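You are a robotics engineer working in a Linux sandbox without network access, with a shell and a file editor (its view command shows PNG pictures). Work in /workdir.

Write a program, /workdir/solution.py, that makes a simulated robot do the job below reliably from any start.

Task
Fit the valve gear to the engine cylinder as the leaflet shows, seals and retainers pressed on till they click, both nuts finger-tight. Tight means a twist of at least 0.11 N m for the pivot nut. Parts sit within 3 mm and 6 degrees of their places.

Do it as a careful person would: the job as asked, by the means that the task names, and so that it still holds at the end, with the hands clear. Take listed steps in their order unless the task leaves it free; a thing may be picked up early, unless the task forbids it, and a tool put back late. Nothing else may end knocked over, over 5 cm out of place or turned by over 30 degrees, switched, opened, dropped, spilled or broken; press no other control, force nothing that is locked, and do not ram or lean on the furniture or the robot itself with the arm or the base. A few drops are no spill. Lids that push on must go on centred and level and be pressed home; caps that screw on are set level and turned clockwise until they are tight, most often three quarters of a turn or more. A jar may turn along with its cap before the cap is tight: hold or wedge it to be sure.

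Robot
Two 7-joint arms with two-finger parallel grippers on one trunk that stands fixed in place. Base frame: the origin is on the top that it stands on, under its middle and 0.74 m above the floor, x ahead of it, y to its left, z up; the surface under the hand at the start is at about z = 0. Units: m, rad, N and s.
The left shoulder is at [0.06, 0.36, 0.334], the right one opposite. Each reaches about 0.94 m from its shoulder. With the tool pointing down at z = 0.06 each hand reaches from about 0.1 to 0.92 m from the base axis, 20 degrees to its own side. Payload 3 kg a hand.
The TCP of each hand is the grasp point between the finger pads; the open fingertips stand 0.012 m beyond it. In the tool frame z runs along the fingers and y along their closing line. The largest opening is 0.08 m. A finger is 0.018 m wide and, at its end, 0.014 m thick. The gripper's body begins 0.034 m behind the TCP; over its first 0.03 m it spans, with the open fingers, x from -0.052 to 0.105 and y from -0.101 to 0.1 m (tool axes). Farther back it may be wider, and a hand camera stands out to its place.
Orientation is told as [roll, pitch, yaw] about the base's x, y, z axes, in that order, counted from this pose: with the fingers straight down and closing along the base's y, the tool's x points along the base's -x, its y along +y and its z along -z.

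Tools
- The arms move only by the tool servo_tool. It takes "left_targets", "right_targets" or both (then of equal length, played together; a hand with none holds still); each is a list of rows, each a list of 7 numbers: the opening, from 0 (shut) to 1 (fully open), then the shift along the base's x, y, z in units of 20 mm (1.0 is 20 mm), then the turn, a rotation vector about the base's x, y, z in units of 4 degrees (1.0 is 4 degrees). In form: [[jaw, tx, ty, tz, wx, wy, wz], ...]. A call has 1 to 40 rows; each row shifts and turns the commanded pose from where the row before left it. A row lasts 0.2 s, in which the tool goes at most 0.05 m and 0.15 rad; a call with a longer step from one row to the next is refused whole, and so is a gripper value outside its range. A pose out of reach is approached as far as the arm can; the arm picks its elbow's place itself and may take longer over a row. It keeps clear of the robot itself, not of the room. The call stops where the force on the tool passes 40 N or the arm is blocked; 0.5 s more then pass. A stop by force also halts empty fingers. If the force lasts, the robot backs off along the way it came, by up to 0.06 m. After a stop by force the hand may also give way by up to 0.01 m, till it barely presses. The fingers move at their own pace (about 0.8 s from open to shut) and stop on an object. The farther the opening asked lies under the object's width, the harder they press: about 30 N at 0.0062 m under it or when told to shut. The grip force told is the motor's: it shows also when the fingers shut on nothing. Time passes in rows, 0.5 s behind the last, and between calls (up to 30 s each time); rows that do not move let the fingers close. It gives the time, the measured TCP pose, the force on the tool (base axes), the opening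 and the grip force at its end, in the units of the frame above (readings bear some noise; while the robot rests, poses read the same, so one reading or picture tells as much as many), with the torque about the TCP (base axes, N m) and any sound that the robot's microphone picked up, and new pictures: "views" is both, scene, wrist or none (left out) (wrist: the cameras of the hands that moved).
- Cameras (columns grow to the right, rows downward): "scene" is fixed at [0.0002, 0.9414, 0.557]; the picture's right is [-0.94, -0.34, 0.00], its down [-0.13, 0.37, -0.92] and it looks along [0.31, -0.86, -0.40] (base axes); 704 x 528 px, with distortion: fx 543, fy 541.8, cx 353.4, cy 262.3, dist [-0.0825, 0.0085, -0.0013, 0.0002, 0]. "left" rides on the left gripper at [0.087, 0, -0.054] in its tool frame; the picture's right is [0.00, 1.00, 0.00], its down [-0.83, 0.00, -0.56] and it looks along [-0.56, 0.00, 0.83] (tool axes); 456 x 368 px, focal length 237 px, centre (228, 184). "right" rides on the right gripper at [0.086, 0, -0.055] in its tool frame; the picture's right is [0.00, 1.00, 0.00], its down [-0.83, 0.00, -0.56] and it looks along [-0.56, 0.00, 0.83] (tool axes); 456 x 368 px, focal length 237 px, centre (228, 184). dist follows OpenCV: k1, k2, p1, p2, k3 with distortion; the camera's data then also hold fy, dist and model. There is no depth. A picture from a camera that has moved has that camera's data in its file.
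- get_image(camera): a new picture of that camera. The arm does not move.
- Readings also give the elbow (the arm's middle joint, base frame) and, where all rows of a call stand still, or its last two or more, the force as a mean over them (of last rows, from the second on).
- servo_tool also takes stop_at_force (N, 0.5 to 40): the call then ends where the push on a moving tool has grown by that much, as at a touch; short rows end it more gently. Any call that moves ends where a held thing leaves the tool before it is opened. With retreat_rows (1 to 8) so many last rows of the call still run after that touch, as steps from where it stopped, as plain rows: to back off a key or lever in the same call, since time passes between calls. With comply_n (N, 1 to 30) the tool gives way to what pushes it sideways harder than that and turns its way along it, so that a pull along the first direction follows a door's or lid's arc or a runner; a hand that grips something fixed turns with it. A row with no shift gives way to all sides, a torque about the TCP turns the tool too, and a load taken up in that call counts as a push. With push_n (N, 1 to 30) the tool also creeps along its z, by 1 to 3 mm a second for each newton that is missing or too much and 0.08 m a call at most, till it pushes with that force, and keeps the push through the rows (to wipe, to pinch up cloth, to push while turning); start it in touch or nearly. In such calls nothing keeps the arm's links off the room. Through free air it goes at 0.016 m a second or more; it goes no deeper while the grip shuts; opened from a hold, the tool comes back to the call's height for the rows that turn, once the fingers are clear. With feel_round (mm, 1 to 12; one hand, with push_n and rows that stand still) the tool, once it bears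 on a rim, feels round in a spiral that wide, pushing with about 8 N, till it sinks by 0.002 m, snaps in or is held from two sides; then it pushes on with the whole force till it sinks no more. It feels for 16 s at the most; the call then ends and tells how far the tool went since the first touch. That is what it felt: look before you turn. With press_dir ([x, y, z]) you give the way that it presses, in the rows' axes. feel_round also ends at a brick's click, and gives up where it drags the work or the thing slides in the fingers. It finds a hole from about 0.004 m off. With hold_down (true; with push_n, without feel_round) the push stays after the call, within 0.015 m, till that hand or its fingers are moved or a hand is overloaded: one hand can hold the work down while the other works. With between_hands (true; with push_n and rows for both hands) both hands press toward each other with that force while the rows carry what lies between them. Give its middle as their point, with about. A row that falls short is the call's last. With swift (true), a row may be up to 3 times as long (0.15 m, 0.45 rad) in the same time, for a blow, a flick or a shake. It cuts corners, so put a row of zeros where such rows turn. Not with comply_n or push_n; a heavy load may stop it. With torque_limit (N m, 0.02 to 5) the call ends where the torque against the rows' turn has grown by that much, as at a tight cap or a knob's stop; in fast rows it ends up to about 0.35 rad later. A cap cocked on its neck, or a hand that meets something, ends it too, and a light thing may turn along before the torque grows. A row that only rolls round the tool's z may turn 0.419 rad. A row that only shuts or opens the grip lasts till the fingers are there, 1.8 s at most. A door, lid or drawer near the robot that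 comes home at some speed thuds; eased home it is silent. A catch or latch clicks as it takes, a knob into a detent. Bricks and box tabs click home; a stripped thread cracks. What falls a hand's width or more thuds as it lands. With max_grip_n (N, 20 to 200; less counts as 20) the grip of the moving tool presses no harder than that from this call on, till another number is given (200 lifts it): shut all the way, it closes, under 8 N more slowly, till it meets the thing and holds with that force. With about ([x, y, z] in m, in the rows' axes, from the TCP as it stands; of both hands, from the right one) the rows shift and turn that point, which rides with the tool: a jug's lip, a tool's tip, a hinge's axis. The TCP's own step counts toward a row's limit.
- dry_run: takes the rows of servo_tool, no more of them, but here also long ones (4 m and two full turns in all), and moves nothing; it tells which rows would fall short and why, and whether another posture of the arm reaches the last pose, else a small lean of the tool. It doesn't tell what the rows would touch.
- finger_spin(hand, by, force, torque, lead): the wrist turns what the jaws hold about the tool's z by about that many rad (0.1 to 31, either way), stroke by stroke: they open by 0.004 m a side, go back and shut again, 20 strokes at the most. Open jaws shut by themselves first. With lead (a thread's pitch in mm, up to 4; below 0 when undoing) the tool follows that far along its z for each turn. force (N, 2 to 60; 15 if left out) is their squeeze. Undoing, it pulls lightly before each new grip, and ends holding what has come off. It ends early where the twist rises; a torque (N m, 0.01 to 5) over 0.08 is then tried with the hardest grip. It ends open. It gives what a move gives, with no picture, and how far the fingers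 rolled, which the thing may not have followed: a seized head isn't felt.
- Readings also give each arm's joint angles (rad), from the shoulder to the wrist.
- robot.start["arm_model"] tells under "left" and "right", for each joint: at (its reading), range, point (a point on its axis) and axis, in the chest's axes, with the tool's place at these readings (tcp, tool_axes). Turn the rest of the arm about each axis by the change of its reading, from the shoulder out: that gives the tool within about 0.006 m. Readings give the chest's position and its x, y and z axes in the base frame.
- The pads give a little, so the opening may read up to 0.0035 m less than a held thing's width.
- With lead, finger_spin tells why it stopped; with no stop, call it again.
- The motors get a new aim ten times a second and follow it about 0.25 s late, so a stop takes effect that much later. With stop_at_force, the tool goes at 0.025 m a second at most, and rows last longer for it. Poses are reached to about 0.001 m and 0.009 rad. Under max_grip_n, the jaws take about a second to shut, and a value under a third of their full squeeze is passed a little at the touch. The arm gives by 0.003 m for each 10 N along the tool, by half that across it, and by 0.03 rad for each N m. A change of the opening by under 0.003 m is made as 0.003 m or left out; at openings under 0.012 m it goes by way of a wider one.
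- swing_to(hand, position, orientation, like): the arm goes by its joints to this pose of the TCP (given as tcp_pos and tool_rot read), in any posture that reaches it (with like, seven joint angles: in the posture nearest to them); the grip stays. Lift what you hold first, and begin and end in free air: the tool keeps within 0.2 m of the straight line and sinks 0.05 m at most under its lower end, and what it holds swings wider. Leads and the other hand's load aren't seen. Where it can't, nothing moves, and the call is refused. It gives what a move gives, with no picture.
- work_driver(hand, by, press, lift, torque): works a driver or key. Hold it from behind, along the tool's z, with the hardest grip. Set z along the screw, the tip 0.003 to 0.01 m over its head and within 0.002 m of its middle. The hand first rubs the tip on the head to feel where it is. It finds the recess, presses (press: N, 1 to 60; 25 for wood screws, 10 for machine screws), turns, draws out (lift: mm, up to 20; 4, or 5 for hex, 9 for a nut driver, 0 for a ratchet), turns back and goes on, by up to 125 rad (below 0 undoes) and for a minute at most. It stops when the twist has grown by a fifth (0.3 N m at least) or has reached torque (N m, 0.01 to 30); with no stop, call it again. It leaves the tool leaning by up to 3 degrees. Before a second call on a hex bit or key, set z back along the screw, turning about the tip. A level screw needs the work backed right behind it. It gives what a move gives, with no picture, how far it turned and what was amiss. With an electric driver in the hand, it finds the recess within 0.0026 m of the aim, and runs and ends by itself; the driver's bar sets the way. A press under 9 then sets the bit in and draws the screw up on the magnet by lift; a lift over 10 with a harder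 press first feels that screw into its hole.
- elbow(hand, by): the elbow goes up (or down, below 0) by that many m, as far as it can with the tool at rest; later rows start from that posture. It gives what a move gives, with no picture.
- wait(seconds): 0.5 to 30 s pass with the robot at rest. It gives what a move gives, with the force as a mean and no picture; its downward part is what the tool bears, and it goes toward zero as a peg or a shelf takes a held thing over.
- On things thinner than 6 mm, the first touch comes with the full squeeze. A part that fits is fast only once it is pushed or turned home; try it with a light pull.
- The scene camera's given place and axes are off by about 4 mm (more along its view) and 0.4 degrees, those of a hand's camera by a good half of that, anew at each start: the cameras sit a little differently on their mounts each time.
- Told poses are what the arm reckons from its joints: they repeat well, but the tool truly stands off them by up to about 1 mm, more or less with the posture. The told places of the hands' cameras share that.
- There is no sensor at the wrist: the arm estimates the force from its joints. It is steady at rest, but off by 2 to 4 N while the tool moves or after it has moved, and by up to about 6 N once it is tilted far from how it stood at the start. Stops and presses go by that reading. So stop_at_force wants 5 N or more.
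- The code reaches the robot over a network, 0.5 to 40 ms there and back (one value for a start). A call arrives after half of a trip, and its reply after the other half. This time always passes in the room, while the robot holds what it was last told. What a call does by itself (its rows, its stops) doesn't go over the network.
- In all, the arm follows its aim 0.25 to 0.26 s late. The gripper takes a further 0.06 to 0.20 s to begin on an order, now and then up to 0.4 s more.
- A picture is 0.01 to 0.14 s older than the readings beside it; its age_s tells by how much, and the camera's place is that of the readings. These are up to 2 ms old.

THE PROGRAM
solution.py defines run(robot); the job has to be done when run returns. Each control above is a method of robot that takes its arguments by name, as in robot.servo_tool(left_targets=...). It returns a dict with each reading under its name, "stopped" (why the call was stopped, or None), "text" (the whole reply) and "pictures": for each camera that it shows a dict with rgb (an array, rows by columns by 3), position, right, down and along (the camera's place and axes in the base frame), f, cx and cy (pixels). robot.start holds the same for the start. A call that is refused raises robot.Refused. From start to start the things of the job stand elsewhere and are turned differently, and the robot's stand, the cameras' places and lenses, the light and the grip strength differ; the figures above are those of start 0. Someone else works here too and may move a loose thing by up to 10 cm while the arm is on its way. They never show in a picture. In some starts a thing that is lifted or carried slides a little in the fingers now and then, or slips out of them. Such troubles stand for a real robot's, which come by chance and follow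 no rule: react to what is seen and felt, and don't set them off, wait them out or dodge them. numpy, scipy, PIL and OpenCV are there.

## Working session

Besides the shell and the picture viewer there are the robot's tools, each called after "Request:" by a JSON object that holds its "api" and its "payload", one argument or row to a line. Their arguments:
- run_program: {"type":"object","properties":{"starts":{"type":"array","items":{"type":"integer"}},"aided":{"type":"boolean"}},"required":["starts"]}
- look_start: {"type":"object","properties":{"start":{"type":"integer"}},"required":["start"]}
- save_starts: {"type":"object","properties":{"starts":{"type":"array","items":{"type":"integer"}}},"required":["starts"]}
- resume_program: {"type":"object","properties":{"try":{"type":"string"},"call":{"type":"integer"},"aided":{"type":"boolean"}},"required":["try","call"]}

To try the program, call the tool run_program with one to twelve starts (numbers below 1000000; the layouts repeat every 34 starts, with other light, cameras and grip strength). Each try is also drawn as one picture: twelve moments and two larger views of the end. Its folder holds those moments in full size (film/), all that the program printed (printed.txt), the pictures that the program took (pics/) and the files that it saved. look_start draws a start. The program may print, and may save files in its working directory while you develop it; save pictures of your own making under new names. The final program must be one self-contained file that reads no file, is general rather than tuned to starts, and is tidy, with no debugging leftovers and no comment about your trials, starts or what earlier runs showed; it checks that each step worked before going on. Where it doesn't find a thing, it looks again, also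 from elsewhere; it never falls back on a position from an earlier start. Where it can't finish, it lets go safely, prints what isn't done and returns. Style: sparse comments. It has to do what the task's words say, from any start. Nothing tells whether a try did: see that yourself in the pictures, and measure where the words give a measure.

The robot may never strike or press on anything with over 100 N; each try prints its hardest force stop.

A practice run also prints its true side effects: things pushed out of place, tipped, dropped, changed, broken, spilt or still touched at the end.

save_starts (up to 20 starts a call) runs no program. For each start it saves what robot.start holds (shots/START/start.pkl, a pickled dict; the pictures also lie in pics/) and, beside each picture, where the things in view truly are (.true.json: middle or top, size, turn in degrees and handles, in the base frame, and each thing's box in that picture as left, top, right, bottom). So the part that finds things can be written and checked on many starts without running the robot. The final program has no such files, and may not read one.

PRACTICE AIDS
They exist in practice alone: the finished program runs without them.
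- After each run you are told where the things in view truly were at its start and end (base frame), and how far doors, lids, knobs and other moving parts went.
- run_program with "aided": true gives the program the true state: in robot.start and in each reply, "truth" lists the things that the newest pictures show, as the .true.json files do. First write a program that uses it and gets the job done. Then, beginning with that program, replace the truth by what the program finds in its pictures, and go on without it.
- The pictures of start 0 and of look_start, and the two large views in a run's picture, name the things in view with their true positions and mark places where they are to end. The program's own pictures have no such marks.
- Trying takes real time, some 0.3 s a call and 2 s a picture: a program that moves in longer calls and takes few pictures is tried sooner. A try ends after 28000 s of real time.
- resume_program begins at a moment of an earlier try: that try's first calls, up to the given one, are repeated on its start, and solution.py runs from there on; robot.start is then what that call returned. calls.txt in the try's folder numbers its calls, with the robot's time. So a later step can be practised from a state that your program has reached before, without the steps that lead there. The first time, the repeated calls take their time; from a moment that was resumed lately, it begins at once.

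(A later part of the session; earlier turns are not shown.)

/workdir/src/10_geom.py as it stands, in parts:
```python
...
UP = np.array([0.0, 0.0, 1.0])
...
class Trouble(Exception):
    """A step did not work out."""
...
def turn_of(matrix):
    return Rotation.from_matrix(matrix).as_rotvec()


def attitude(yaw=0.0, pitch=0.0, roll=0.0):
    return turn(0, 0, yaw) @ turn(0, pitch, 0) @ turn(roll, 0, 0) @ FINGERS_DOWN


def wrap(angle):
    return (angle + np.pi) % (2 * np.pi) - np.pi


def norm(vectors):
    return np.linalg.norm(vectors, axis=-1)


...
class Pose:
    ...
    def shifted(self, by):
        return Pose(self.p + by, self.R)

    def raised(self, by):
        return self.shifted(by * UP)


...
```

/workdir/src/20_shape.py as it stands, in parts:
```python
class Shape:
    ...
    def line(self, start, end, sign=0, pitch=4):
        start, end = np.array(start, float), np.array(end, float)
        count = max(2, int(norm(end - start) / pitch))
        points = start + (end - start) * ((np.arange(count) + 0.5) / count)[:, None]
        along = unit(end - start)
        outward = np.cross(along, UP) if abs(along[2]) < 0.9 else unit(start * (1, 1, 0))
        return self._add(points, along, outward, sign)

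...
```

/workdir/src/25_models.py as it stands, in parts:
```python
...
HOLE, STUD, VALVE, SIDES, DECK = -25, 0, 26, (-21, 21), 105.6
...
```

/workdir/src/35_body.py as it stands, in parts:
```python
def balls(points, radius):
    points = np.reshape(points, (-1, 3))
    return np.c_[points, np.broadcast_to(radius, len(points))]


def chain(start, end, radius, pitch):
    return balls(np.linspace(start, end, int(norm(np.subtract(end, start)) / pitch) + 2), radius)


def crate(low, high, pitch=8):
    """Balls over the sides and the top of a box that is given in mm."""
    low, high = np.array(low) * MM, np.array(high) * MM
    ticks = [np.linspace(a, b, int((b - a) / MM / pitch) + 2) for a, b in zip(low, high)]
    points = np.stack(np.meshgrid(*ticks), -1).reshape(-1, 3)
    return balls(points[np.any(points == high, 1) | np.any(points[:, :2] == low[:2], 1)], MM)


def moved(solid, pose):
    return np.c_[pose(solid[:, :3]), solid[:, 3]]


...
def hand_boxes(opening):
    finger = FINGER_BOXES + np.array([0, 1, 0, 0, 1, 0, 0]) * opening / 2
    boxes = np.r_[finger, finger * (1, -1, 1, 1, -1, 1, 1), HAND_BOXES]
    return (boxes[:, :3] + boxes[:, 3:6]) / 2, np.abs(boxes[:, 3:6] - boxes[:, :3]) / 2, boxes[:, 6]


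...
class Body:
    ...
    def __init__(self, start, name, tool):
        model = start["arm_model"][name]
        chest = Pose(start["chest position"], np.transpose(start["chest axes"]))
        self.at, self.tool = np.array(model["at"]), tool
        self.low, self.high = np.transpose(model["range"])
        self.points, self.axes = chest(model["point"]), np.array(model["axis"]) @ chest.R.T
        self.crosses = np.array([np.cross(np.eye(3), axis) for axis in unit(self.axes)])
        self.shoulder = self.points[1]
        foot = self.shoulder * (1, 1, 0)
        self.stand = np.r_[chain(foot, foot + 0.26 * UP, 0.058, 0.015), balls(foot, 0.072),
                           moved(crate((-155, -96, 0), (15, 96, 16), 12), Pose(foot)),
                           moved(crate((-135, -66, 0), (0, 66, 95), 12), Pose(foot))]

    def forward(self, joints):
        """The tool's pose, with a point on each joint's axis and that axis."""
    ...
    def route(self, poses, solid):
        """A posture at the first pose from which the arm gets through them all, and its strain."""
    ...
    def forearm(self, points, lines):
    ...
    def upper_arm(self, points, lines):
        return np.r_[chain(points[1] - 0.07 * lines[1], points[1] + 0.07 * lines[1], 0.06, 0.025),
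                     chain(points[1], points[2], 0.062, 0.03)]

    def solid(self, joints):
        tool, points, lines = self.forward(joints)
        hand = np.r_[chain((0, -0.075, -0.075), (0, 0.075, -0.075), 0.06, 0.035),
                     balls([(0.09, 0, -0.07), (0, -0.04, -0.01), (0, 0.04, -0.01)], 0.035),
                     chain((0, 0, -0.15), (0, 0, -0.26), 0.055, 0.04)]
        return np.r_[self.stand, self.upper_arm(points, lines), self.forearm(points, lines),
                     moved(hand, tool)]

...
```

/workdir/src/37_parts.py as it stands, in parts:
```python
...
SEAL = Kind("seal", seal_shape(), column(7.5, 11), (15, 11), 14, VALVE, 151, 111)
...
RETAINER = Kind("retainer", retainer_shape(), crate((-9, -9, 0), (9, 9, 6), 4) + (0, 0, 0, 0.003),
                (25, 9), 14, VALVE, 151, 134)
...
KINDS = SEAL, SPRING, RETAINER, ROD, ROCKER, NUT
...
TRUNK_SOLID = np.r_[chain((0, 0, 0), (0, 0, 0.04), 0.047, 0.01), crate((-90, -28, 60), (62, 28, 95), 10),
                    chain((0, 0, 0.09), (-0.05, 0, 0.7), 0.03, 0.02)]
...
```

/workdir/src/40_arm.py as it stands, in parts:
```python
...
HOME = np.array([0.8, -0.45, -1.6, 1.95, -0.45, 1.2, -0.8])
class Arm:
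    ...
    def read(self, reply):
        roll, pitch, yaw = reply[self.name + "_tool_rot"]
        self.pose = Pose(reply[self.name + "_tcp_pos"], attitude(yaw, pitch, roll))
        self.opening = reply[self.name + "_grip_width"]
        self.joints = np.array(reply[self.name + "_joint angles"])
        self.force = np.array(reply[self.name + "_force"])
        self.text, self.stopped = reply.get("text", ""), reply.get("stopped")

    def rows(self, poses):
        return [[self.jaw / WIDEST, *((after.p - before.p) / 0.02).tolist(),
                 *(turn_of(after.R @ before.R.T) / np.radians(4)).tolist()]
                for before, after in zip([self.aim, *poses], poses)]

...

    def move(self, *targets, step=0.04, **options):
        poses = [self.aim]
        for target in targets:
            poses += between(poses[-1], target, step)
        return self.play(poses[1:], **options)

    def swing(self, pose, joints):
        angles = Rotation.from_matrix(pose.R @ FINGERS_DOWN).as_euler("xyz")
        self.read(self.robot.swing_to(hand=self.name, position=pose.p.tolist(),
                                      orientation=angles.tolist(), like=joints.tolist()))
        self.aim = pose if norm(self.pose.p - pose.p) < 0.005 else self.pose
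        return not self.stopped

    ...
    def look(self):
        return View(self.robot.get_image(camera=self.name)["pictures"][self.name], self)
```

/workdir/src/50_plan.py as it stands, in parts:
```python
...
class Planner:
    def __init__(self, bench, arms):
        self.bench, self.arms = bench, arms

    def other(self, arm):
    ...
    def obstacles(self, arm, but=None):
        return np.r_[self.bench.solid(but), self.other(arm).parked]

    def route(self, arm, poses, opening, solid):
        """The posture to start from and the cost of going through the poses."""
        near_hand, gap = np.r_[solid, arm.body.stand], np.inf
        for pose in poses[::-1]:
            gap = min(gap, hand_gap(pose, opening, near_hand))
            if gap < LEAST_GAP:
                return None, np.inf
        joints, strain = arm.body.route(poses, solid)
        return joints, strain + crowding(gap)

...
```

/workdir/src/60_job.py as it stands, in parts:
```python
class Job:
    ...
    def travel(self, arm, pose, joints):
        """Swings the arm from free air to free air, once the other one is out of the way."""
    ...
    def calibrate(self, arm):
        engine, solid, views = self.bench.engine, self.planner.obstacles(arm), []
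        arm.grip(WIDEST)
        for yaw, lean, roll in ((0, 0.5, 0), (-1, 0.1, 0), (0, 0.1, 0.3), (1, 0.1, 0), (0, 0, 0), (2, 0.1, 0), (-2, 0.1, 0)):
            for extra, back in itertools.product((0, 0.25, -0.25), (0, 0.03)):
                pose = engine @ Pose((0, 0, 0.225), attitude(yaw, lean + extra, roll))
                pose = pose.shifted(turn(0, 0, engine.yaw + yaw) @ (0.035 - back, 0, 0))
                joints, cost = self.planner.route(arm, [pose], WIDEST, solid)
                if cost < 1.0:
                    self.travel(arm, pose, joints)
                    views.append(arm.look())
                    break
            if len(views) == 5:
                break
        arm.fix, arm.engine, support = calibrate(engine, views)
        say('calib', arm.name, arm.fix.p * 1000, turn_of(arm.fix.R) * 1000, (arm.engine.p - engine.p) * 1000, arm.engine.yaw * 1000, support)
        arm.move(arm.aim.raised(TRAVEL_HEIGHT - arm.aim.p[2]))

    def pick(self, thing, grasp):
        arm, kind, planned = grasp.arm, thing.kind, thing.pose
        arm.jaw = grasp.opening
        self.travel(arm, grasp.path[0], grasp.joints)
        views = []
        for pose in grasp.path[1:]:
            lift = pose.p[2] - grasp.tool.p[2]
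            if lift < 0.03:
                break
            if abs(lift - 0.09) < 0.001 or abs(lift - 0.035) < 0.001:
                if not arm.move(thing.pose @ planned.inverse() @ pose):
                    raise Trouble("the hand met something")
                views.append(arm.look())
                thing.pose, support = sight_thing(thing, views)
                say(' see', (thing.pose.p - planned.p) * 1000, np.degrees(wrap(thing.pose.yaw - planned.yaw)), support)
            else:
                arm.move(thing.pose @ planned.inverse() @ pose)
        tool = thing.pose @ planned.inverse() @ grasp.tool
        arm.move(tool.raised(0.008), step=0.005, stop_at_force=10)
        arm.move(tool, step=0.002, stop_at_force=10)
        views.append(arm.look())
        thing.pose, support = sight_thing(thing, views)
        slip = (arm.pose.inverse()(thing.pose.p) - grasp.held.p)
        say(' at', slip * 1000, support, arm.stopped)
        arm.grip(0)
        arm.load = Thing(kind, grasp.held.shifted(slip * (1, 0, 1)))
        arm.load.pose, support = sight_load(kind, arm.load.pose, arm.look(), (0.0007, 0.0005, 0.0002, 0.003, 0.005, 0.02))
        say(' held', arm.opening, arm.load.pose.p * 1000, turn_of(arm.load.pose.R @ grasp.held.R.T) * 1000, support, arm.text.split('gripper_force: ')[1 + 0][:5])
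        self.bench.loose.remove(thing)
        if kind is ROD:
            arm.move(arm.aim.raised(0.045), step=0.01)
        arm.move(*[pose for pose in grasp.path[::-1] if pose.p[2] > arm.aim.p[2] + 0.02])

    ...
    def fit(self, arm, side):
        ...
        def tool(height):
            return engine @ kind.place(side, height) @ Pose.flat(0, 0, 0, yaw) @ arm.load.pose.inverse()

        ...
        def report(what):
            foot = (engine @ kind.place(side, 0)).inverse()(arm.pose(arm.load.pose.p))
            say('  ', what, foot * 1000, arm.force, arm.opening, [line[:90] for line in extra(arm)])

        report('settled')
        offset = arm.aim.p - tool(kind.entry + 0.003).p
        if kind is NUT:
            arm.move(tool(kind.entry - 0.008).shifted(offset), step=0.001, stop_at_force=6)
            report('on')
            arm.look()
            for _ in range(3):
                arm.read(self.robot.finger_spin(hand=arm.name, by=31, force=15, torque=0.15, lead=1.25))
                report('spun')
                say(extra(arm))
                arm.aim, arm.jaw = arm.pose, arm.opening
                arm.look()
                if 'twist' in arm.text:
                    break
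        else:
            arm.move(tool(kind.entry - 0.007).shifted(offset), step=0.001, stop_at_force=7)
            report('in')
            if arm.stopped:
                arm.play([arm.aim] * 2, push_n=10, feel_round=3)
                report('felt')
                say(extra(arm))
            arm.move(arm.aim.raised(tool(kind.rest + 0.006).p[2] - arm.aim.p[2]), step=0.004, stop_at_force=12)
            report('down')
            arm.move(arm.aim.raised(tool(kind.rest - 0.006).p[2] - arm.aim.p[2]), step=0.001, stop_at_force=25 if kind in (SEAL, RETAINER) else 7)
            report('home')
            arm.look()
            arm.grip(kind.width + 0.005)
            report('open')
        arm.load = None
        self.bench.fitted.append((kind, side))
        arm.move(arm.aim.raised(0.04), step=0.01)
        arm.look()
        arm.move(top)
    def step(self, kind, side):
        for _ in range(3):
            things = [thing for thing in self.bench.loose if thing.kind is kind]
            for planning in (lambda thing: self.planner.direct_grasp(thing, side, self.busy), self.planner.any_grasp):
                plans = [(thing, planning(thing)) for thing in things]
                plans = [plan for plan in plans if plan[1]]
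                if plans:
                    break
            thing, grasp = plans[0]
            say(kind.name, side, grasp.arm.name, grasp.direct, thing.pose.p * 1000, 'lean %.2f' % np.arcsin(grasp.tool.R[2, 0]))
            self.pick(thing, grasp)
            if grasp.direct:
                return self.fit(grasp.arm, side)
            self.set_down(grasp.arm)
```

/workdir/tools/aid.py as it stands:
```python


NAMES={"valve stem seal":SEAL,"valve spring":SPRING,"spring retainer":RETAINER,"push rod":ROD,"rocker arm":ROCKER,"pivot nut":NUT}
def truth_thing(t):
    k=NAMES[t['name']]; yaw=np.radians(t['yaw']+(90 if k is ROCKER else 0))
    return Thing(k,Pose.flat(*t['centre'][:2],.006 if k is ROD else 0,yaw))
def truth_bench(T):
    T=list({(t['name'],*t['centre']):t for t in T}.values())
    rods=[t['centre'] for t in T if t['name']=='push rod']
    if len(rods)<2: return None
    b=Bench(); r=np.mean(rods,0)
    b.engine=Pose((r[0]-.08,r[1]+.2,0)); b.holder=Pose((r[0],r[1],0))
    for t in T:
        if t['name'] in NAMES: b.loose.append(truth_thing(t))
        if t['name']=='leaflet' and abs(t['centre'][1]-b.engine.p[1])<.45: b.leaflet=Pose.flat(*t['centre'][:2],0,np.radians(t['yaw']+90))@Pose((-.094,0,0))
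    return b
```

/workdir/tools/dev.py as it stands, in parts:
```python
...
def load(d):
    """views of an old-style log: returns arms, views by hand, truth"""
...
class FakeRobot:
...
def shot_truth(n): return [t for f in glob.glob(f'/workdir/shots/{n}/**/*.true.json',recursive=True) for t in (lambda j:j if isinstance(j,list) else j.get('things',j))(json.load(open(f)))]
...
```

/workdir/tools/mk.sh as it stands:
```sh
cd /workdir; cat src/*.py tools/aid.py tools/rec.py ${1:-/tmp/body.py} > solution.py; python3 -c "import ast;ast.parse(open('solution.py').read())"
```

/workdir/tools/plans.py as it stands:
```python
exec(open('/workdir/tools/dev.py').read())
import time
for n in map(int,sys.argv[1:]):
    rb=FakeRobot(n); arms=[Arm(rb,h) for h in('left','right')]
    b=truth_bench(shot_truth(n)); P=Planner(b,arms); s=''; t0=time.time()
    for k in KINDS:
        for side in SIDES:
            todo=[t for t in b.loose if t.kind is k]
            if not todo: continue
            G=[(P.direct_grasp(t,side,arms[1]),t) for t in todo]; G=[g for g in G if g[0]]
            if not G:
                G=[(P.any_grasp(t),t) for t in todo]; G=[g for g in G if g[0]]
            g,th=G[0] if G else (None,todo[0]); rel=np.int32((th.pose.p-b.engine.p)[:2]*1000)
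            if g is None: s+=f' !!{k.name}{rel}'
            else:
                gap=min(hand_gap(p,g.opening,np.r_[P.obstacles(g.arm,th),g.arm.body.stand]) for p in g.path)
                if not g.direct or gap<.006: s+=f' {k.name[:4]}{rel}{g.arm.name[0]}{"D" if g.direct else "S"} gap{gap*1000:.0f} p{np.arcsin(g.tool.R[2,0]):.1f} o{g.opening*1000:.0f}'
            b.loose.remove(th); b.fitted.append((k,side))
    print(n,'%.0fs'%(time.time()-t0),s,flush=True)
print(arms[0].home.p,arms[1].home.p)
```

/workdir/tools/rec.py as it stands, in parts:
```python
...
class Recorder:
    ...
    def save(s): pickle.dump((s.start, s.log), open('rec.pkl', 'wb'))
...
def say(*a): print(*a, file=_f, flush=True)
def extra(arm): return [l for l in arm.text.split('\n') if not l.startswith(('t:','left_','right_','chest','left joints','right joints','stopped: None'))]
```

```bash
cd /workdir && cat > /tmp/t.py <<'E'
exec(open('/workdir/tools/dev.py').read())
B=[(n,Pose(p,R),h) for n,p,R,h in pickle.load(open('/tmp/B.pkl','rb'))]
rb=FakeRobot(2); arms=[Arm(rb,h) for h in('left','right')]; L,R=arms
def gapfull(tool,solid,op=.08):
    local=(solid[:,:3]-tool.p)@tool.R; m,h,r=hand_boxes(op); be=np.maximum(np.abs(local[:,None]-m)-h,0); g=norm(be)-r-solid[:,3:]
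    i,j=np.unravel_index(g.argmin(),g.shape); return g.min(),solid[i],j
S=np.r_[chain((.06,.36,0),(.06,.36,.334),.104,.01)]
for n,pose,hit in B:
    g,b,j=gapfull(pose,S); gt=gapfull(pose,TRUNK_SOLID)[0]
    if (hit and abs(g)>.005) or (not hit and (g<.002 or gt<.005)):
        J=R.body.route([pose],balls((9,9,9),0))[0]; s=''
        if J is not None:
            t,p,l=R.body.forward(J); F=R.body.forearm(p,l); s='fore %.0f'%(1000*(cdist(F[:,:3],S[:,:3])-F[:,3:]-S[:,3]).min())+' up %.0f'%(1000*gapfull(pose,R.body.upper_arm(p,l))[0])
        print(n,'HIT' if hit else 'ok ','gap %.0f trunk %.0f'%(g*1000,gt*1000),np.int32(b*1000)[2],j,np.int32(pose.p*1000),'yaw %.0f lean %.2f'%(np.degrees(wrap(pose.yaw+np.pi)),np.arcsin(pose.R[2,0])),s)
dd=[]
for n in range(34):
    b=truth_bench(shot_truth(n))
    if b: dd+=[(round(norm(t.pose.p[:2]-(.06,.36))*1000),n,t.kind.name[:4]) for t in b.loose]
print(sorted(dd)[:40])
E
OMP_NUM_THREADS=1 python3 /tmp/t.py
```

```text
3 HIT gap 118 trunk -8 58 8 [124  48  14] yaw 39 lean 0.00 fore 229 up 298
7 HIT gap -44 trunk 72 235 15 [164 150  14] yaw 122 lean 0.53 fore 49 up 434
9 HIT gap -6 trunk 265 58 8 [246 358  14] yaw 58 lean 0.00 fore -42 up 410
12 HIT gap 5 trunk 107 98 12 [181 197  14] yaw -70 lean 0.18 fore 158 up 366
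16 HIT gap -7 trunk 230 147 16 [228 315  14] yaw 36 lean 0.00 fore -22 up 409
19 HIT gap -6 trunk 284 147 16 [226 379  14] yaw 142 lean 0.00 fore -66 up 409
20 HIT gap -24 trunk 172 235 15 [208 211  14] yaw 101 lean 0.52 fore -27 up 437
24 HIT gap -14 trunk 100 275 15 [146 210  14] yaw 141 lean 0.16 fore 64 up 405
26 HIT gap -15 trunk 204 157 16 [210 260  14] yaw 103 lean 0.16 fore -2 up 421
37 ok  gap -0 trunk 85 68 11 [ 89 205  14] yaw 127 lean 0.00 fore 86 up 388
40 HIT gap -6 trunk 82 147 16 [138 207  14] yaw 70 lean 0.00 fore 74 up 390
46 ok  gap 2 trunk 245 58 8 [215 303  14] yaw 30 lean 0.39 fore -16 up 434
47 HIT gap -7 trunk 194 147 16 [195 266  14] yaw 103 lean 0.00 fore 15 up 403
48 HIT gap 187 trunk -12 68 11 [134  24  14] yaw 101 lean 0.00 fore 254 up 280
57 HIT gap -6 trunk 243 117 8 [251 286  14] yaw 93 lean 0.17 fore -12 up 425
62 ok  gap -1 trunk 69 68 11 [ 90 205  14] yaw 90 lean 0.00 fore 84 up 388
66 HIT gap -14 trunk 296 255 15 [271 379  14] yaw 32 lean -0.38 fore -24 up 382
78 ok  gap -7 trunk 260 58 8 [259 337  14] yaw 75 lean 0.00 fore -21 up 410
83 ok  gap -7 trunk 274 157 16 [262 337  14] yaw 122 lean 0.23 fore -51 up 422
84 HIT gap -6 trunk 169 147 16 [189 252  14] yaw 95 lean 0.00 fore 28 up 401
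86 ok  gap -1 trunk 109 147 16 [172 214  14] yaw 75 lean 0.00 fore 64 up 393
94 HIT gap -6 trunk 51 58 8 [112 179  14] yaw 41 lean -0.21 fore 139 up 351
102 HIT gap -20 trunk 204 147 16 [216 263  14] yaw 109 lean 0.25 fore -19 up 429
112 ok  gap 2 trunk 192 58 12 [250 254  14] yaw -51 lean -0.25 fore -52 up 429
116 HIT gap 40 trunk 216 58 8 [256 267  14] yaw -71 lean 0.00 fore 77 up 414
117 HIT gap 60 trunk 287 108 8 [326 309  14] yaw -60 lean -0.32 fore -32 up 414
134 ok  gap 1 trunk 274 58 8 [223 381  14] yaw 137 lean -0.37 fore -27 up 394
136 HIT gap -13 trunk 103 157 16 [136 220  14] yaw 83 lean 0.08 fore 47 up 404
143 ok  gap -13 trunk 228 255 15 [267 287  14] yaw 135 lean 0.40 fore -31 up 430
150 HIT gap -36 trunk 85 245 15 [130 160  14] yaw 91 lean 0.45 fore 30 up 421
152 HIT gap -23 trunk 65 235 15 [162 164  14] yaw 147 lean 0.52 fore 60 up 424
166 HIT gap 37 trunk 286 255 15 [317 323  14] yaw -37 lean -0.37 fore -50 up 422
183 HIT gap -6 trunk 197 49 8 [199 260  14] yaw 18 lean 0.20 fore -0 up 417
188 HIT gap 47 trunk 226 58 8 [271 269  14] yaw -73 lean 0.00 fore 82 up 414
192 HIT gap -7 trunk 254 157 16 [250 303  14] yaw 106 lean 0.16 fore -24 up 423
195 ok  gap -29 trunk 96 265 15 [153 196  14] yaw 133 lean 0.28 fore 58 up 417
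200 HIT gap 73 trunk -5 58 8 [114  85  14] yaw 28 lean 0.00 fore 194 up 325
202 HIT gap 246 trunk -6 58 8 [131 -71  14] yaw 41 lean -0.22 fore 243 up 91
204 ok  gap 127 trunk -2 78 12 [164  32  14] yaw -75 lean 0.00 fore 275 up 282
205 HIT gap 209 trunk 25 78 12 [147 -52  14] yaw -64 lean 0.00 fore 347 up 207
206 HIT gap 154 trunk -6 275 15 [143  42  14] yaw 120 lean 0.10 fore 231 up 316
207 HIT gap 189 trunk -6 58 8 [112 -18  14] yaw 43 lean 0.00 fore 294 up 240
208 HIT gap 197 trunk 24 78 12 [151 -42  14] yaw -70 lean 0.00 fore 340 up 218
209 HIT gap 119 trunk -9 58 8 [169  52  14] yaw 18 lean -0.29 fore 258 up 266
212 HIT gap 235 trunk -7 68 11 [ 84 -32  14] yaw 118 lean 0.00 fore 214 up 161
214 ok  gap 113 trunk 1 68 11 [86 90 14] yaw 105 lean 0.00 fore 200 up 327
216 ok  gap 213 trunk -3 58 8 [148 -50  14] yaw -4 lean 0.00 fore 200 up 155
217 HIT gap 223 trunk -6 68 11 [139 -11  14] yaw 107 lean 0.00 fore 286 up 251
219 HIT gap 231 trunk -7 68 11 [ 94 -28  14] yaw 118 lean 0.00 fore 313 up 230
220 HIT gap 122 trunk -6 78 12 [143  33  14] yaw -69 lean 0.00 fore 267 up 276
221 HIT gap 257 trunk -6 58 8 [136 -67  14] yaw 53 lean -0.25 fore 239 up 82
222 ok  gap 145 trunk 4 255 15 [177   0  14] yaw 117 lean 0.34 fore 236 up 316
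223 HIT gap 203 trunk -7 58 8 [101 -45  14] yaw 27 lean 0.00 fore 216 up 150
224 HIT gap 131 trunk -16 58 8 [139  30  14] yaw 2 lean 0.00 fore 230 up 286
226 ok  gap 125 trunk -6 58 8 [114  58  14] yaw 146 lean 0.00 fore 228 up 305
227 HIT gap 116 trunk -6 78 12 [151  40  14] yaw -68 lean 0.00 fore 263 up 283
228 ok  gap 255 trunk -2 68 11 [ 74 -53  14] yaw 109 lean 0.00 fore 237 up 141
230 ok  gap 226 trunk -6 58 8 [119 -58  14] yaw 40 lean 0.00 fore 217 up 141
231 HIT gap 199 trunk -6 117 8 [106 -47  14] yaw 38 lean 0.21 fore 241 up 256
234 ok  gap 132 trunk -6 68 11 [128  77  14] yaw 130 lean 0.00 fore 205 up 321
235 HIT gap 60 trunk 4 78 12 [140 102  14] yaw -55 lean 0.00 fore 110 up 330
236 ok  gap 255 trunk 2 58 8 [167 -69  14] yaw -27 lean 0.00 fore 260 up 207
237 HIT gap 63 trunk 9 58 8 [109  97  14] yaw -11 lean 0.00 fore 166 up 334
238 HIT gap 150 trunk -3 78 12 [128  29  14] yaw -38 lean 0.00 fore 196 up 275
239 HIT gap 79 trunk -6 88 12 [128  91  14] yaw -49 lean 0.08 fore 131 up 320
240 HIT gap 213 trunk -6 147 16 [144  -5  14] yaw 76 lean 0.00 fore 277 up 258
241 HIT gap 90 trunk 38 147 16 [184  77  14] yaw -21 lean -0.34 fore 168 up 313
244 HIT gap 212 trunk -6 147 16 [140 -18  14] yaw 63 lean 0.00 fore 289 up 245
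245 ok  gap 210 trunk -4 68 11 [160   7  14] yaw 109 lean 0.00 fore 264 up 272
248 ok  gap 193 trunk -6 147 16 [145   4  14] yaw 67 lean 0.00 fore 268 up 266
251 HIT gap 58 trunk 5 58 8 [110 106  14] yaw -14 lean 0.00 fore 155 up 340
255 ok  gap 238 trunk -5 58 8 [147 -58  14] yaw 51 lean 0.00 fore 206 up 147
259 HIT gap 178 trunk -6 68 11 [142  34  14] yaw 95 lean 0.00 fore 242 up 290
[(129, 19, 'seal'), (129, 31, 'reta'), (142, 23, 'reta'), (145, 33, 'reta'), (147, 1, 'spri'), (148, 27, 'reta'), (161, 2, 'reta'), (161, 25, 'nut'), (167, 8, 'reta'), (174, 21, 'spri'), (176, 4, 'nut'), (176, 4, 'reta'), (180, 1, 'reta'), (183, 11, 'seal'), (183, 15, 'seal'), (183, 31, 'seal'), (185, 3, 'seal'), (187, 16, 'spri'), (187, 20, 'reta'), (190, 25, 'rock'), (191, 17, 'spri'), (194, 8, 'reta'), (197, 32, 'spri'), (199, 16, 'seal'), (209, 25, 'reta'), (210, 14, 'seal'), (213, 12, 'rock'), (215, 5, 'seal'), (216, 1, 'seal'), (222, 3, 'spri'), (223, 21, 'reta'), (223, 28, 'reta'), (227, 0, 'rock'), (227, 29, 'seal'), (229, 7, 'seal'), (232, 2, 'rock'), (233, 31, 'spri'), (233, 32, 'spri'), (234, 13, 'spri'), (234, 26, 'seal')]
```

```bash
cd /workdir && cat > /tmp/t.py <<'E'
exec(open('/workdir/tools/dev.py').read())
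B=[(n,Pose(p,R),h) for n,p,R,h in pickle.load(open('/tmp/B.pkl','rb')) if n<200 and n not in(3,48,116,117,166,188)]
def gapfull(tool,solid,op=.08):
    local=(solid[:,:3]-tool.p)@tool.R; m,h,r=hand_boxes(op); be=np.maximum(np.abs(local[:,None]-m)-h,0); g=norm(be)-r-solid[:,3:]
    i,j=np.unravel_index(g.argmin(),g.shape); return g.min(),solid[i],j
res=[]
for r1 in(.1,.102,.104):
  for h1 in(.06,.08,.1,.12,.14):
    for r2 in(.06,.07,.08):
        S=np.r_[chain((.06,.36,0),(.06,.36,h1),r1,.01),chain((.06,.36,0),(.06,.36,.334),r2,.01)]
        g=np.array([gapfull(p,S)[0] for n,p,h in B]); hit=np.array([h for n,p,h in B])
        res.append((np.mean(np.where(hit,np.abs(g),np.maximum(-g,0)))*1000,r1,h1,r2))
res.sort(); print(res[:5]); _,r1,h1,r2=res[0]
S=np.r_[chain((.06,.36,0),(.06,.36,h1),r1,.01),chain((.06,.36,0),(.06,.36,.334),r2,.01)]
for n,pose,hit in B:
    g,b,j=gapfull(pose,S)
    if (hit and (abs(g)>.004 or abs(pose.R[2,0])>.3)) or (not hit and g<0): print(n,'HIT' if hit else 'ok ','gap %.0f'%(g*1000),np.int32(b*1000)[2:],j,np.int32(pose.p*1000),'yaw %.0f lean %.2f'%(np.degrees(wrap(pose.yaw+np.pi)),np.arcsin(pose.R[2,0])))
E
OMP_NUM_THREADS=1 python3 /tmp/t.py
```

```text
[(np.float64(1.4970020520331204), 0.102, 0.08, 0.07), (np.float64(1.535250907910753), 0.102, 0.08, 0.06), (np.float64(1.5695021520355756), 0.104, 0.08, 0.07), (np.float64(1.60045631117758), 0.104, 0.08, 0.06), (np.float64(1.6013852250525331), 0.102, 0.08, 0.08)]
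7 HIT gap -10 [235  70] 15 [164 150  14] yaw 122 lean 0.53
8 HIT gap 4 [ 53 102] 8 [231 239  14] yaw 51 lean -0.06
9 HIT gap -4 [ 53 102] 8 [246 358  14] yaw 58 lean 0.00
10 HIT gap -0 [ 53 102] 8 [216 327  14] yaw 119 lean -0.34
12 HIT gap 8 [ 80 102] 12 [181 197  14] yaw -70 lean 0.18
20 HIT gap -6 [ 80 102] 16 [208 211  14] yaw 101 lean 0.52
24 HIT gap 5 [ 80 102] 11 [146 210  14] yaw 141 lean 0.16
27 HIT gap 4 [ 80 102] 8 [195 183  14] yaw 59 lean 0.56
66 HIT gap 3 [ 44 102] 12 [271 379  14] yaw 32 lean -0.38
78 ok  gap -5 [ 53 102] 8 [259 337  14] yaw 75 lean 0.00
87 HIT gap 4 [ 80 102] 12 [219 222  14] yaw -23 lean 0.00
94 HIT gap -4 [ 53 102] 8 [112 179  14] yaw 41 lean -0.21
121 HIT gap -1 [ 53 102] 8 [225 250  14] yaw 69 lean -0.39
122 HIT gap 4 [ 80 102] 12 [193 191  14] yaw -63 lean 0.00
150 HIT gap -2 [245  70] 15 [130 160  14] yaw 91 lean 0.45
152 HIT gap 11 [235  70] 15 [162 164  14] yaw 147 lean 0.52
179 HIT gap 4 [ 80 102] 12 [259 344  14] yaw 23 lean 0.00
```

```bash
cd /workdir && python3 - <<'E'
p='src/35_body.py'; s=open(p).read()
s=s.replace("""        self.stand = np.r_[chain(foot, foot + 0.26 * UP, 0.058, 0.015), balls(foot, 0.072),
                           moved(crate((-155, -96, 0), (15, 96, 16), 12), Pose(foot)),
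                           moved(crate((-135, -66, 0), (0, 66, 95), 12), Pose(foot))]
""","""        self.stand = np.r_[chain(foot, foot + 0.26 * UP, 0.066, 0.015),
                           chain(foot, foot + 0.08 * UP, 0.101, 0.01),
                           chain(foot, foot - (0.08, 0, 0), 0.101, 0.02)]
""")
open(p,'w').write(s)
E
(OMP_NUM_THREADS=1 python3 tools/plans.py $(seq 0 2 33) > /tmp/p0.txt &  OMP_NUM_THREADS=1 python3 tools/plans.py $(seq 1 2 33) > /tmp/p1.txt; wait); cat /tmp/p0.txt /tmp/p1.txt | sort -n
```

```text
0 2s  reta[-60  86]rS gap9 p-0.4 o37
[0.39 0.82 0.35] [ 0.39 -0.82  0.35]
[0.39 0.82 0.35] [ 0.39 -0.82  0.35]
1 2s  spri[-209  151]rS gap14 p-0.4 o36
2 2s  seal[  5 112]rS gap11 p-0.2 o27
3 13s  seal[-95 294]rS gap12 p-0.1 o46 rock[-112  106]rS gap11 p0.2 o79
4 3s  !!retainer[-103  -22] nut[-113  -78]rS gap21 p0.0 o30
5 3s  seal[-67 315]rD gap3 p0.0 o27 rock[136  88]lS gap9 p0.1 o36
6 4s  seal[ 70 107]rS gap10 p0.0 o28 spri[  65 -114]rD gap5 p0.0 o36 spri[   5 -103]rS gap11 p-0.4 o36 rock[109  36]rS gap7 p0.6 o80
7 4s  spri[-27 -93]rS gap11 p-0.5 o36 rock[ 121 -115]rS gap10 p0.2 o32 nut[113  19]lS gap8 p-0.1 o30
8 10s  seal[ -35 -103]rS gap9 p-0.3 o27 reta[-138  319]lS gap30 p0.8 o37 rock[  38 -313]rD gap6 p0.0 o30 rock[  75 -117]rS gap7 p0.0 o36
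9 4s  reta[119 -18]lD gap4 p0.0 o37 nut[ 189 -182]lS gap11 p0.1 o30
10 2s  reta[108 -12]lS gap11 p0.6 o37
11 6s  spri[151  -7]lS gap12 p0.3 o36 spri[-82  25]rS gap11 p0.6 o36 rock[ -76 -138]rS gap30 p0.0 o78 nut[102 -42]rS gap9 p-0.3 o30
12 1s 
13 5s  nut[-99 -54]rS gap11 p-0.2 o30
14 8s  seal[ 22 112]rS gap11 p-0.1 o27 spri[-220   43]rS gap20 p0.2 o36
15 3s  spri[-100   22]rS gap10 p-0.1 o36 rock[ -53 -114]rS gap12 p-0.0 o79
16 18s  seal[-104  -15]rD gap2 p0.0 o27 spri[ 32 108]lS gap11 p-0.3 o36 spri[-95 113]rS gap7 p-0.2 o36 reta[-35 145]lS gap30 p0.0 o37 reta[109  11]lS gap10 p0.6 o37
17 2s  reta[94 22]rS gap5 p0.7 o37 nut[-97 -73]rD gap4 p0.0 o28
18 1s  seal[139  61]rD gap5 p0.0 o27
19 3s  seal[-193  184]rS gap7 p-0.5 o31 rock[  59 -110]lS gap8 p0.0 o80 nut[-101  -31]rS gap10 p-0.2 o30
20 14s  spri[-24 360]lS gap30 p0.3 o36 reta[-92 287]rS gap30 p-0.2 o37 rock[ -41 -168]rD gap6 p0.0 o30 rock[117   9]lS gap9 p0.6 o78
21 3s 
22 2s 
23 3s  seal[138 -84]rD gap2 p0.0 o27 reta[-104  211]rS gap12 p-0.3 o37 rock[-196  -89]lS gap10 p0.6 o79 nut[115  26]rD gap2 p0.0 o28
24 2s  reta[98 57]lS gap12 p0.1 o77
25 11s  !!rocker arm[-112   71] nut[-171   99]lS gap22 p0.8 o30
26 13s  seal[-93  37]rS gap8 p-0.2 o37 spri[-61 308]lS gap30 p0.4 o36 reta[103  14]lS gap7 p0.6 o37 rock[ 101 -128]rS gap8 p-0.0 o72
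27 3s  reta[-98 -66]rD gap6 p0.0 o37 reta[-131  273]rS gap12 p-0.3 o37 rock[121 -98]rS gap12 p0.0 o78
28 2s  nut[100  23]rS gap8 p0.6 o30
29 2s  reta[135  43]lD gap2 p0.0 o37
30 2s  rock[ 222 -143]rD gap4 p0.0 o30
31 3s  reta[-197  180]rS gap11 p-0.5 o37 rock[-226  -51]lD gap3 p0.0 o30 rock[-68 114]rS gap16 p0.0 o78
32 3s  reta[139  20]lS gap11 p0.2 o37 rock[ 207 -203]rS gap6 p0.0 o78
33 6s  reta[-141  237]rS gap11 p-0.4 o37 rock[123  29]lS gap7 p-0.0 o60 nut[ 259 -123]rS gap8 p-0.5 o30 nut[-101   13]rS gap9 p-0.2 o30
```

```bash
cd /workdir && python3 - <<'E'
p='src/60_job.py'; s=open(p).read()
s=s.replace("""        self.travel(arm, grasp.path[0], grasp.joints)
        views = []
""","""        self.travel(arm, grasp.path[0], grasp.joints)
        if not arm.reaches(grasp.path[1:]):
            self.planner.barred.append((arm, grasp.tool))
            raise Trouble("the arm can't get down there")
        views = []
""")
s=s.replace("""np.degrees(wrap(thing.pose.yaw - planned.yaw)), support)
""","""np.degrees(wrap(thing.pose.yaw - planned.yaw)), support)
                if support[-1] < 0.25:
                    arm.move(grasp.path[0])
                    self.survey()
                    raise Trouble("the part is not there")
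""")
s=s.replace("""            arm.move(arm.aim.raised(tool(kind.rest - 0.006).p[2] - arm.aim.p[2]), step=0.001, stop_at_force=25 if kind in (SEAL, RETAINER) else 7)
""","""            snaps = kind in (SEAL, RETAINER)
            arm.move(arm.aim.raised(tool(kind.rest - (0.015 if snaps else 0.008)).p[2] - arm.aim.p[2]), step=0.001, stop_at_force=32 if snaps else 7)
""")
s=s.replace("[line[:90] for line in extra(arm)]","[line[:50] for line in extra(arm)]")
s=s.replace("""                report('felt')
                say(extra(arm))
""","""                report('felt')
""")
s=s.replace(", support, arm.text.split('gripper_force: ')[1 + 0][:5])",", support)")
s=s.replace("""        for _ in range(3):
            things =""","""        for _ in range(6):
            things =""")
s=s.replace("""            self.pick(thing, grasp)
            if grasp.direct:""","""            try:
                self.pick(thing, grasp)
            except Trouble as trouble:
                say('TROUBLE', trouble)
                continue
            if grasp.direct:""")
open(p,'w').write(s)
p='src/40_arm.py'; s=open(p).read()
s=s.replace("""    def move(self, *targets""","""    def reaches(self, poses):
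        return "short" not in self.robot.dry_run(**{self.name + "_targets": self.rows(poses)})["text"]

    def move(self, *targets""")
open(p,'w').write(s)
p='src/50_plan.py'; s=open(p).read()
s=s.replace("""        self.bench, self.arms = bench, arms
""","""        self.bench, self.arms, self.barred = bench, arms, []
""")
s=s.replace("""        near_hand, gap = np.r_[solid, arm.body.stand], np.inf
""","""        if any(other is arm and norm(tool.p - poses[-1].p) + 0.1 * norm(turn_of(tool.R @ poses[-1].R.T)) < 0.015
               for other, tool in self.barred):
            return None, np.inf
        near_hand, gap = np.r_[solid, arm.body.stand], np.inf
""")
open(p,'w').write(s)
E
cat > /tmp/body.py <<'E'

def aided_survey(job):
    T=[]; robot=job.robot; L=job.busy; E=job.bench.engine.p if job.bench.engine else np.array([.34,.1,0])
    for c in((.33,.22,.5),(.33,-.15,.5),(.42,0,.5)):
        P=Pose(np.array(c)+(0,E[1],0),attitude(0,.6 if c[0]<.4 else .1)); P=P.shifted(-P.R@L.mount.p); j=job.planner.route(L,[P],.08,job.planner.obstacles(L))[0]
        if j is not None: job.travel(L,P,j); L.look(); T+=robot.truth
    T=list({(t['name'],*np.round(t['centre'],2)):t for t in T}.values())
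    return T
def resurvey(job):
    T=aided_survey(job); new=[truth_thing(t) for t in T if t['name'] in NAMES and t['centre'][2]<.075]
    for t in new:
        if not any(o.kind is t.kind and norm(o.pose.p-t.pose.p)<.005 for o in job.bench.loose):
            gone=[o for o in job.bench.loose if o.kind is t.kind and not any(norm(o.pose.p-n.pose.p)<.005 for n in new)]
            say('new',t.kind.name,t.pose.p*1000,[g.pose.p*1000 for g in gone])
            if gone: job.bench.loose.remove(gone[0])
            job.bench.loose.append(t)
Job.survey=resurvey
def run(robot):
    robot=Recorder(robot); job=Job(robot); L,R=job.arms
    try:
        T=list(robot.start['truth'])
        R.swing(R.home,HOME)
        T+=aided_survey(job)
        b=truth_bench(T); job.bench.__dict__.update(b.__dict__)
        say(len(b.loose))
        job.calibrate(L); job.calibrate(R)
        for kind in KINDS:
            for side in SIDES: job.step(kind,side)
        job.busy.look()
        job.travel(job.busy,job.busy.home,HOME)
    finally: robot.save()
E
sh tools/mk.sh; grep -n "short\|reach" /workdir/runs/016_start2/log.txt | head -2; python3 -c "
import pickle
D=pickle.load(open('/workdir/runs/016_start2/probe.pkl','rb')); print({t for _,t in D if 'short' not in t})"
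```

```text
1:right hand would fall short: row 3, 4, 5, 6, 7, 8, 9, 10, 11, 12, 13, 14, 15 (row 3: the arm would meet the robot's body; short by 0.251 m and 0.017 rad; no clear posture reaches the last pose from here)
2:right hand would fall short: row 14, 15 (row 14: the arm would meet the robot's body; short by 0.011 m and 0.0 rad; no clear posture reaches the last pose from here)
{'every row is in reach'}
```

Request:
{"api": "run_program", "payload": {
  "starts": [2],
  "aided": true
}}

```text
start 2: the program ran to its end; ended at 789 s after 428 calls; force stops 0; side effects: none; picture: runs/017_start2/film.png
truly, at the start (base frame, m): valve spring middle [0.205, 0.056, 0.017], turned -165.0 degrees; push rod middle [0.42, -0.096, 0.071], turned -90.0 degrees; rocker arm middle [0.233, 0.205, 0.007], turned 101.0 degrees; valve spring middle [0.382, 0.218, 0.017], turned -10.0 degrees; push rod middle [0.42, -0.144, 0.071], turned -90.0 degrees; rocker arm middle [0.299, -0.211, 0.007], turned 175.0 degrees; valve stem seal middle [0.241, 0.005, 0.006], turned 149.0 degrees; spring retainer middle [0.367, 0.262, 0.005], turned 90.0 degrees; pivot nut middle [0.25, -0.103, 0.008], turned -6.0 degrees; valve stem seal middle [0.345, 0.193, 0.006], turned -4.0 degrees; spring retainer middle [0.147, 0.225, 0.005], turned -169.0 degrees; pivot nut middle [0.318, -0.061, 0.008], turned 134.0 degrees; leaflet middle [0.609, 0.073, 0.133], turned -89.0 degrees
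truly, at the end (base frame, m): valve spring middle [0.365, 0.059, 0.122], turned -135.0 degrees; push rod middle [0.315, 0.059, 0.085], turned -90.0 degrees; rocker arm middle [0.339, 0.059, 0.15], turned -90.0 degrees; valve spring middle [0.366, 0.102, 0.122], turned 56.0 degrees; push rod middle [0.315, 0.101, 0.085], turned -90.0 degrees; rocker arm middle [0.339, 0.101, 0.15], turned -90.0 degrees; spring retainer middle [0.366, 0.059, 0.139], turned 90.0 degrees; pivot nut middle [0.34, 0.059, 0.162], turned 76.0 degrees; valve stem seal middle [0.366, 0.101, 0.117], turned 67.0 degrees; spring retainer middle [0.366, 0.101, 0.14], turned 76.0 degrees; pivot nut middle [0.34, 0.101, 0.162], turned 70.0 degrees; gear cover middle [0.395, -0.85, 0.023], turned -90.0 degrees; leaflet middle [0.624, -0.65, 0.133], turned -90.0 degrees; gear case middle [0.295, -0.65, 0.036], turned -90.0 degrees
```

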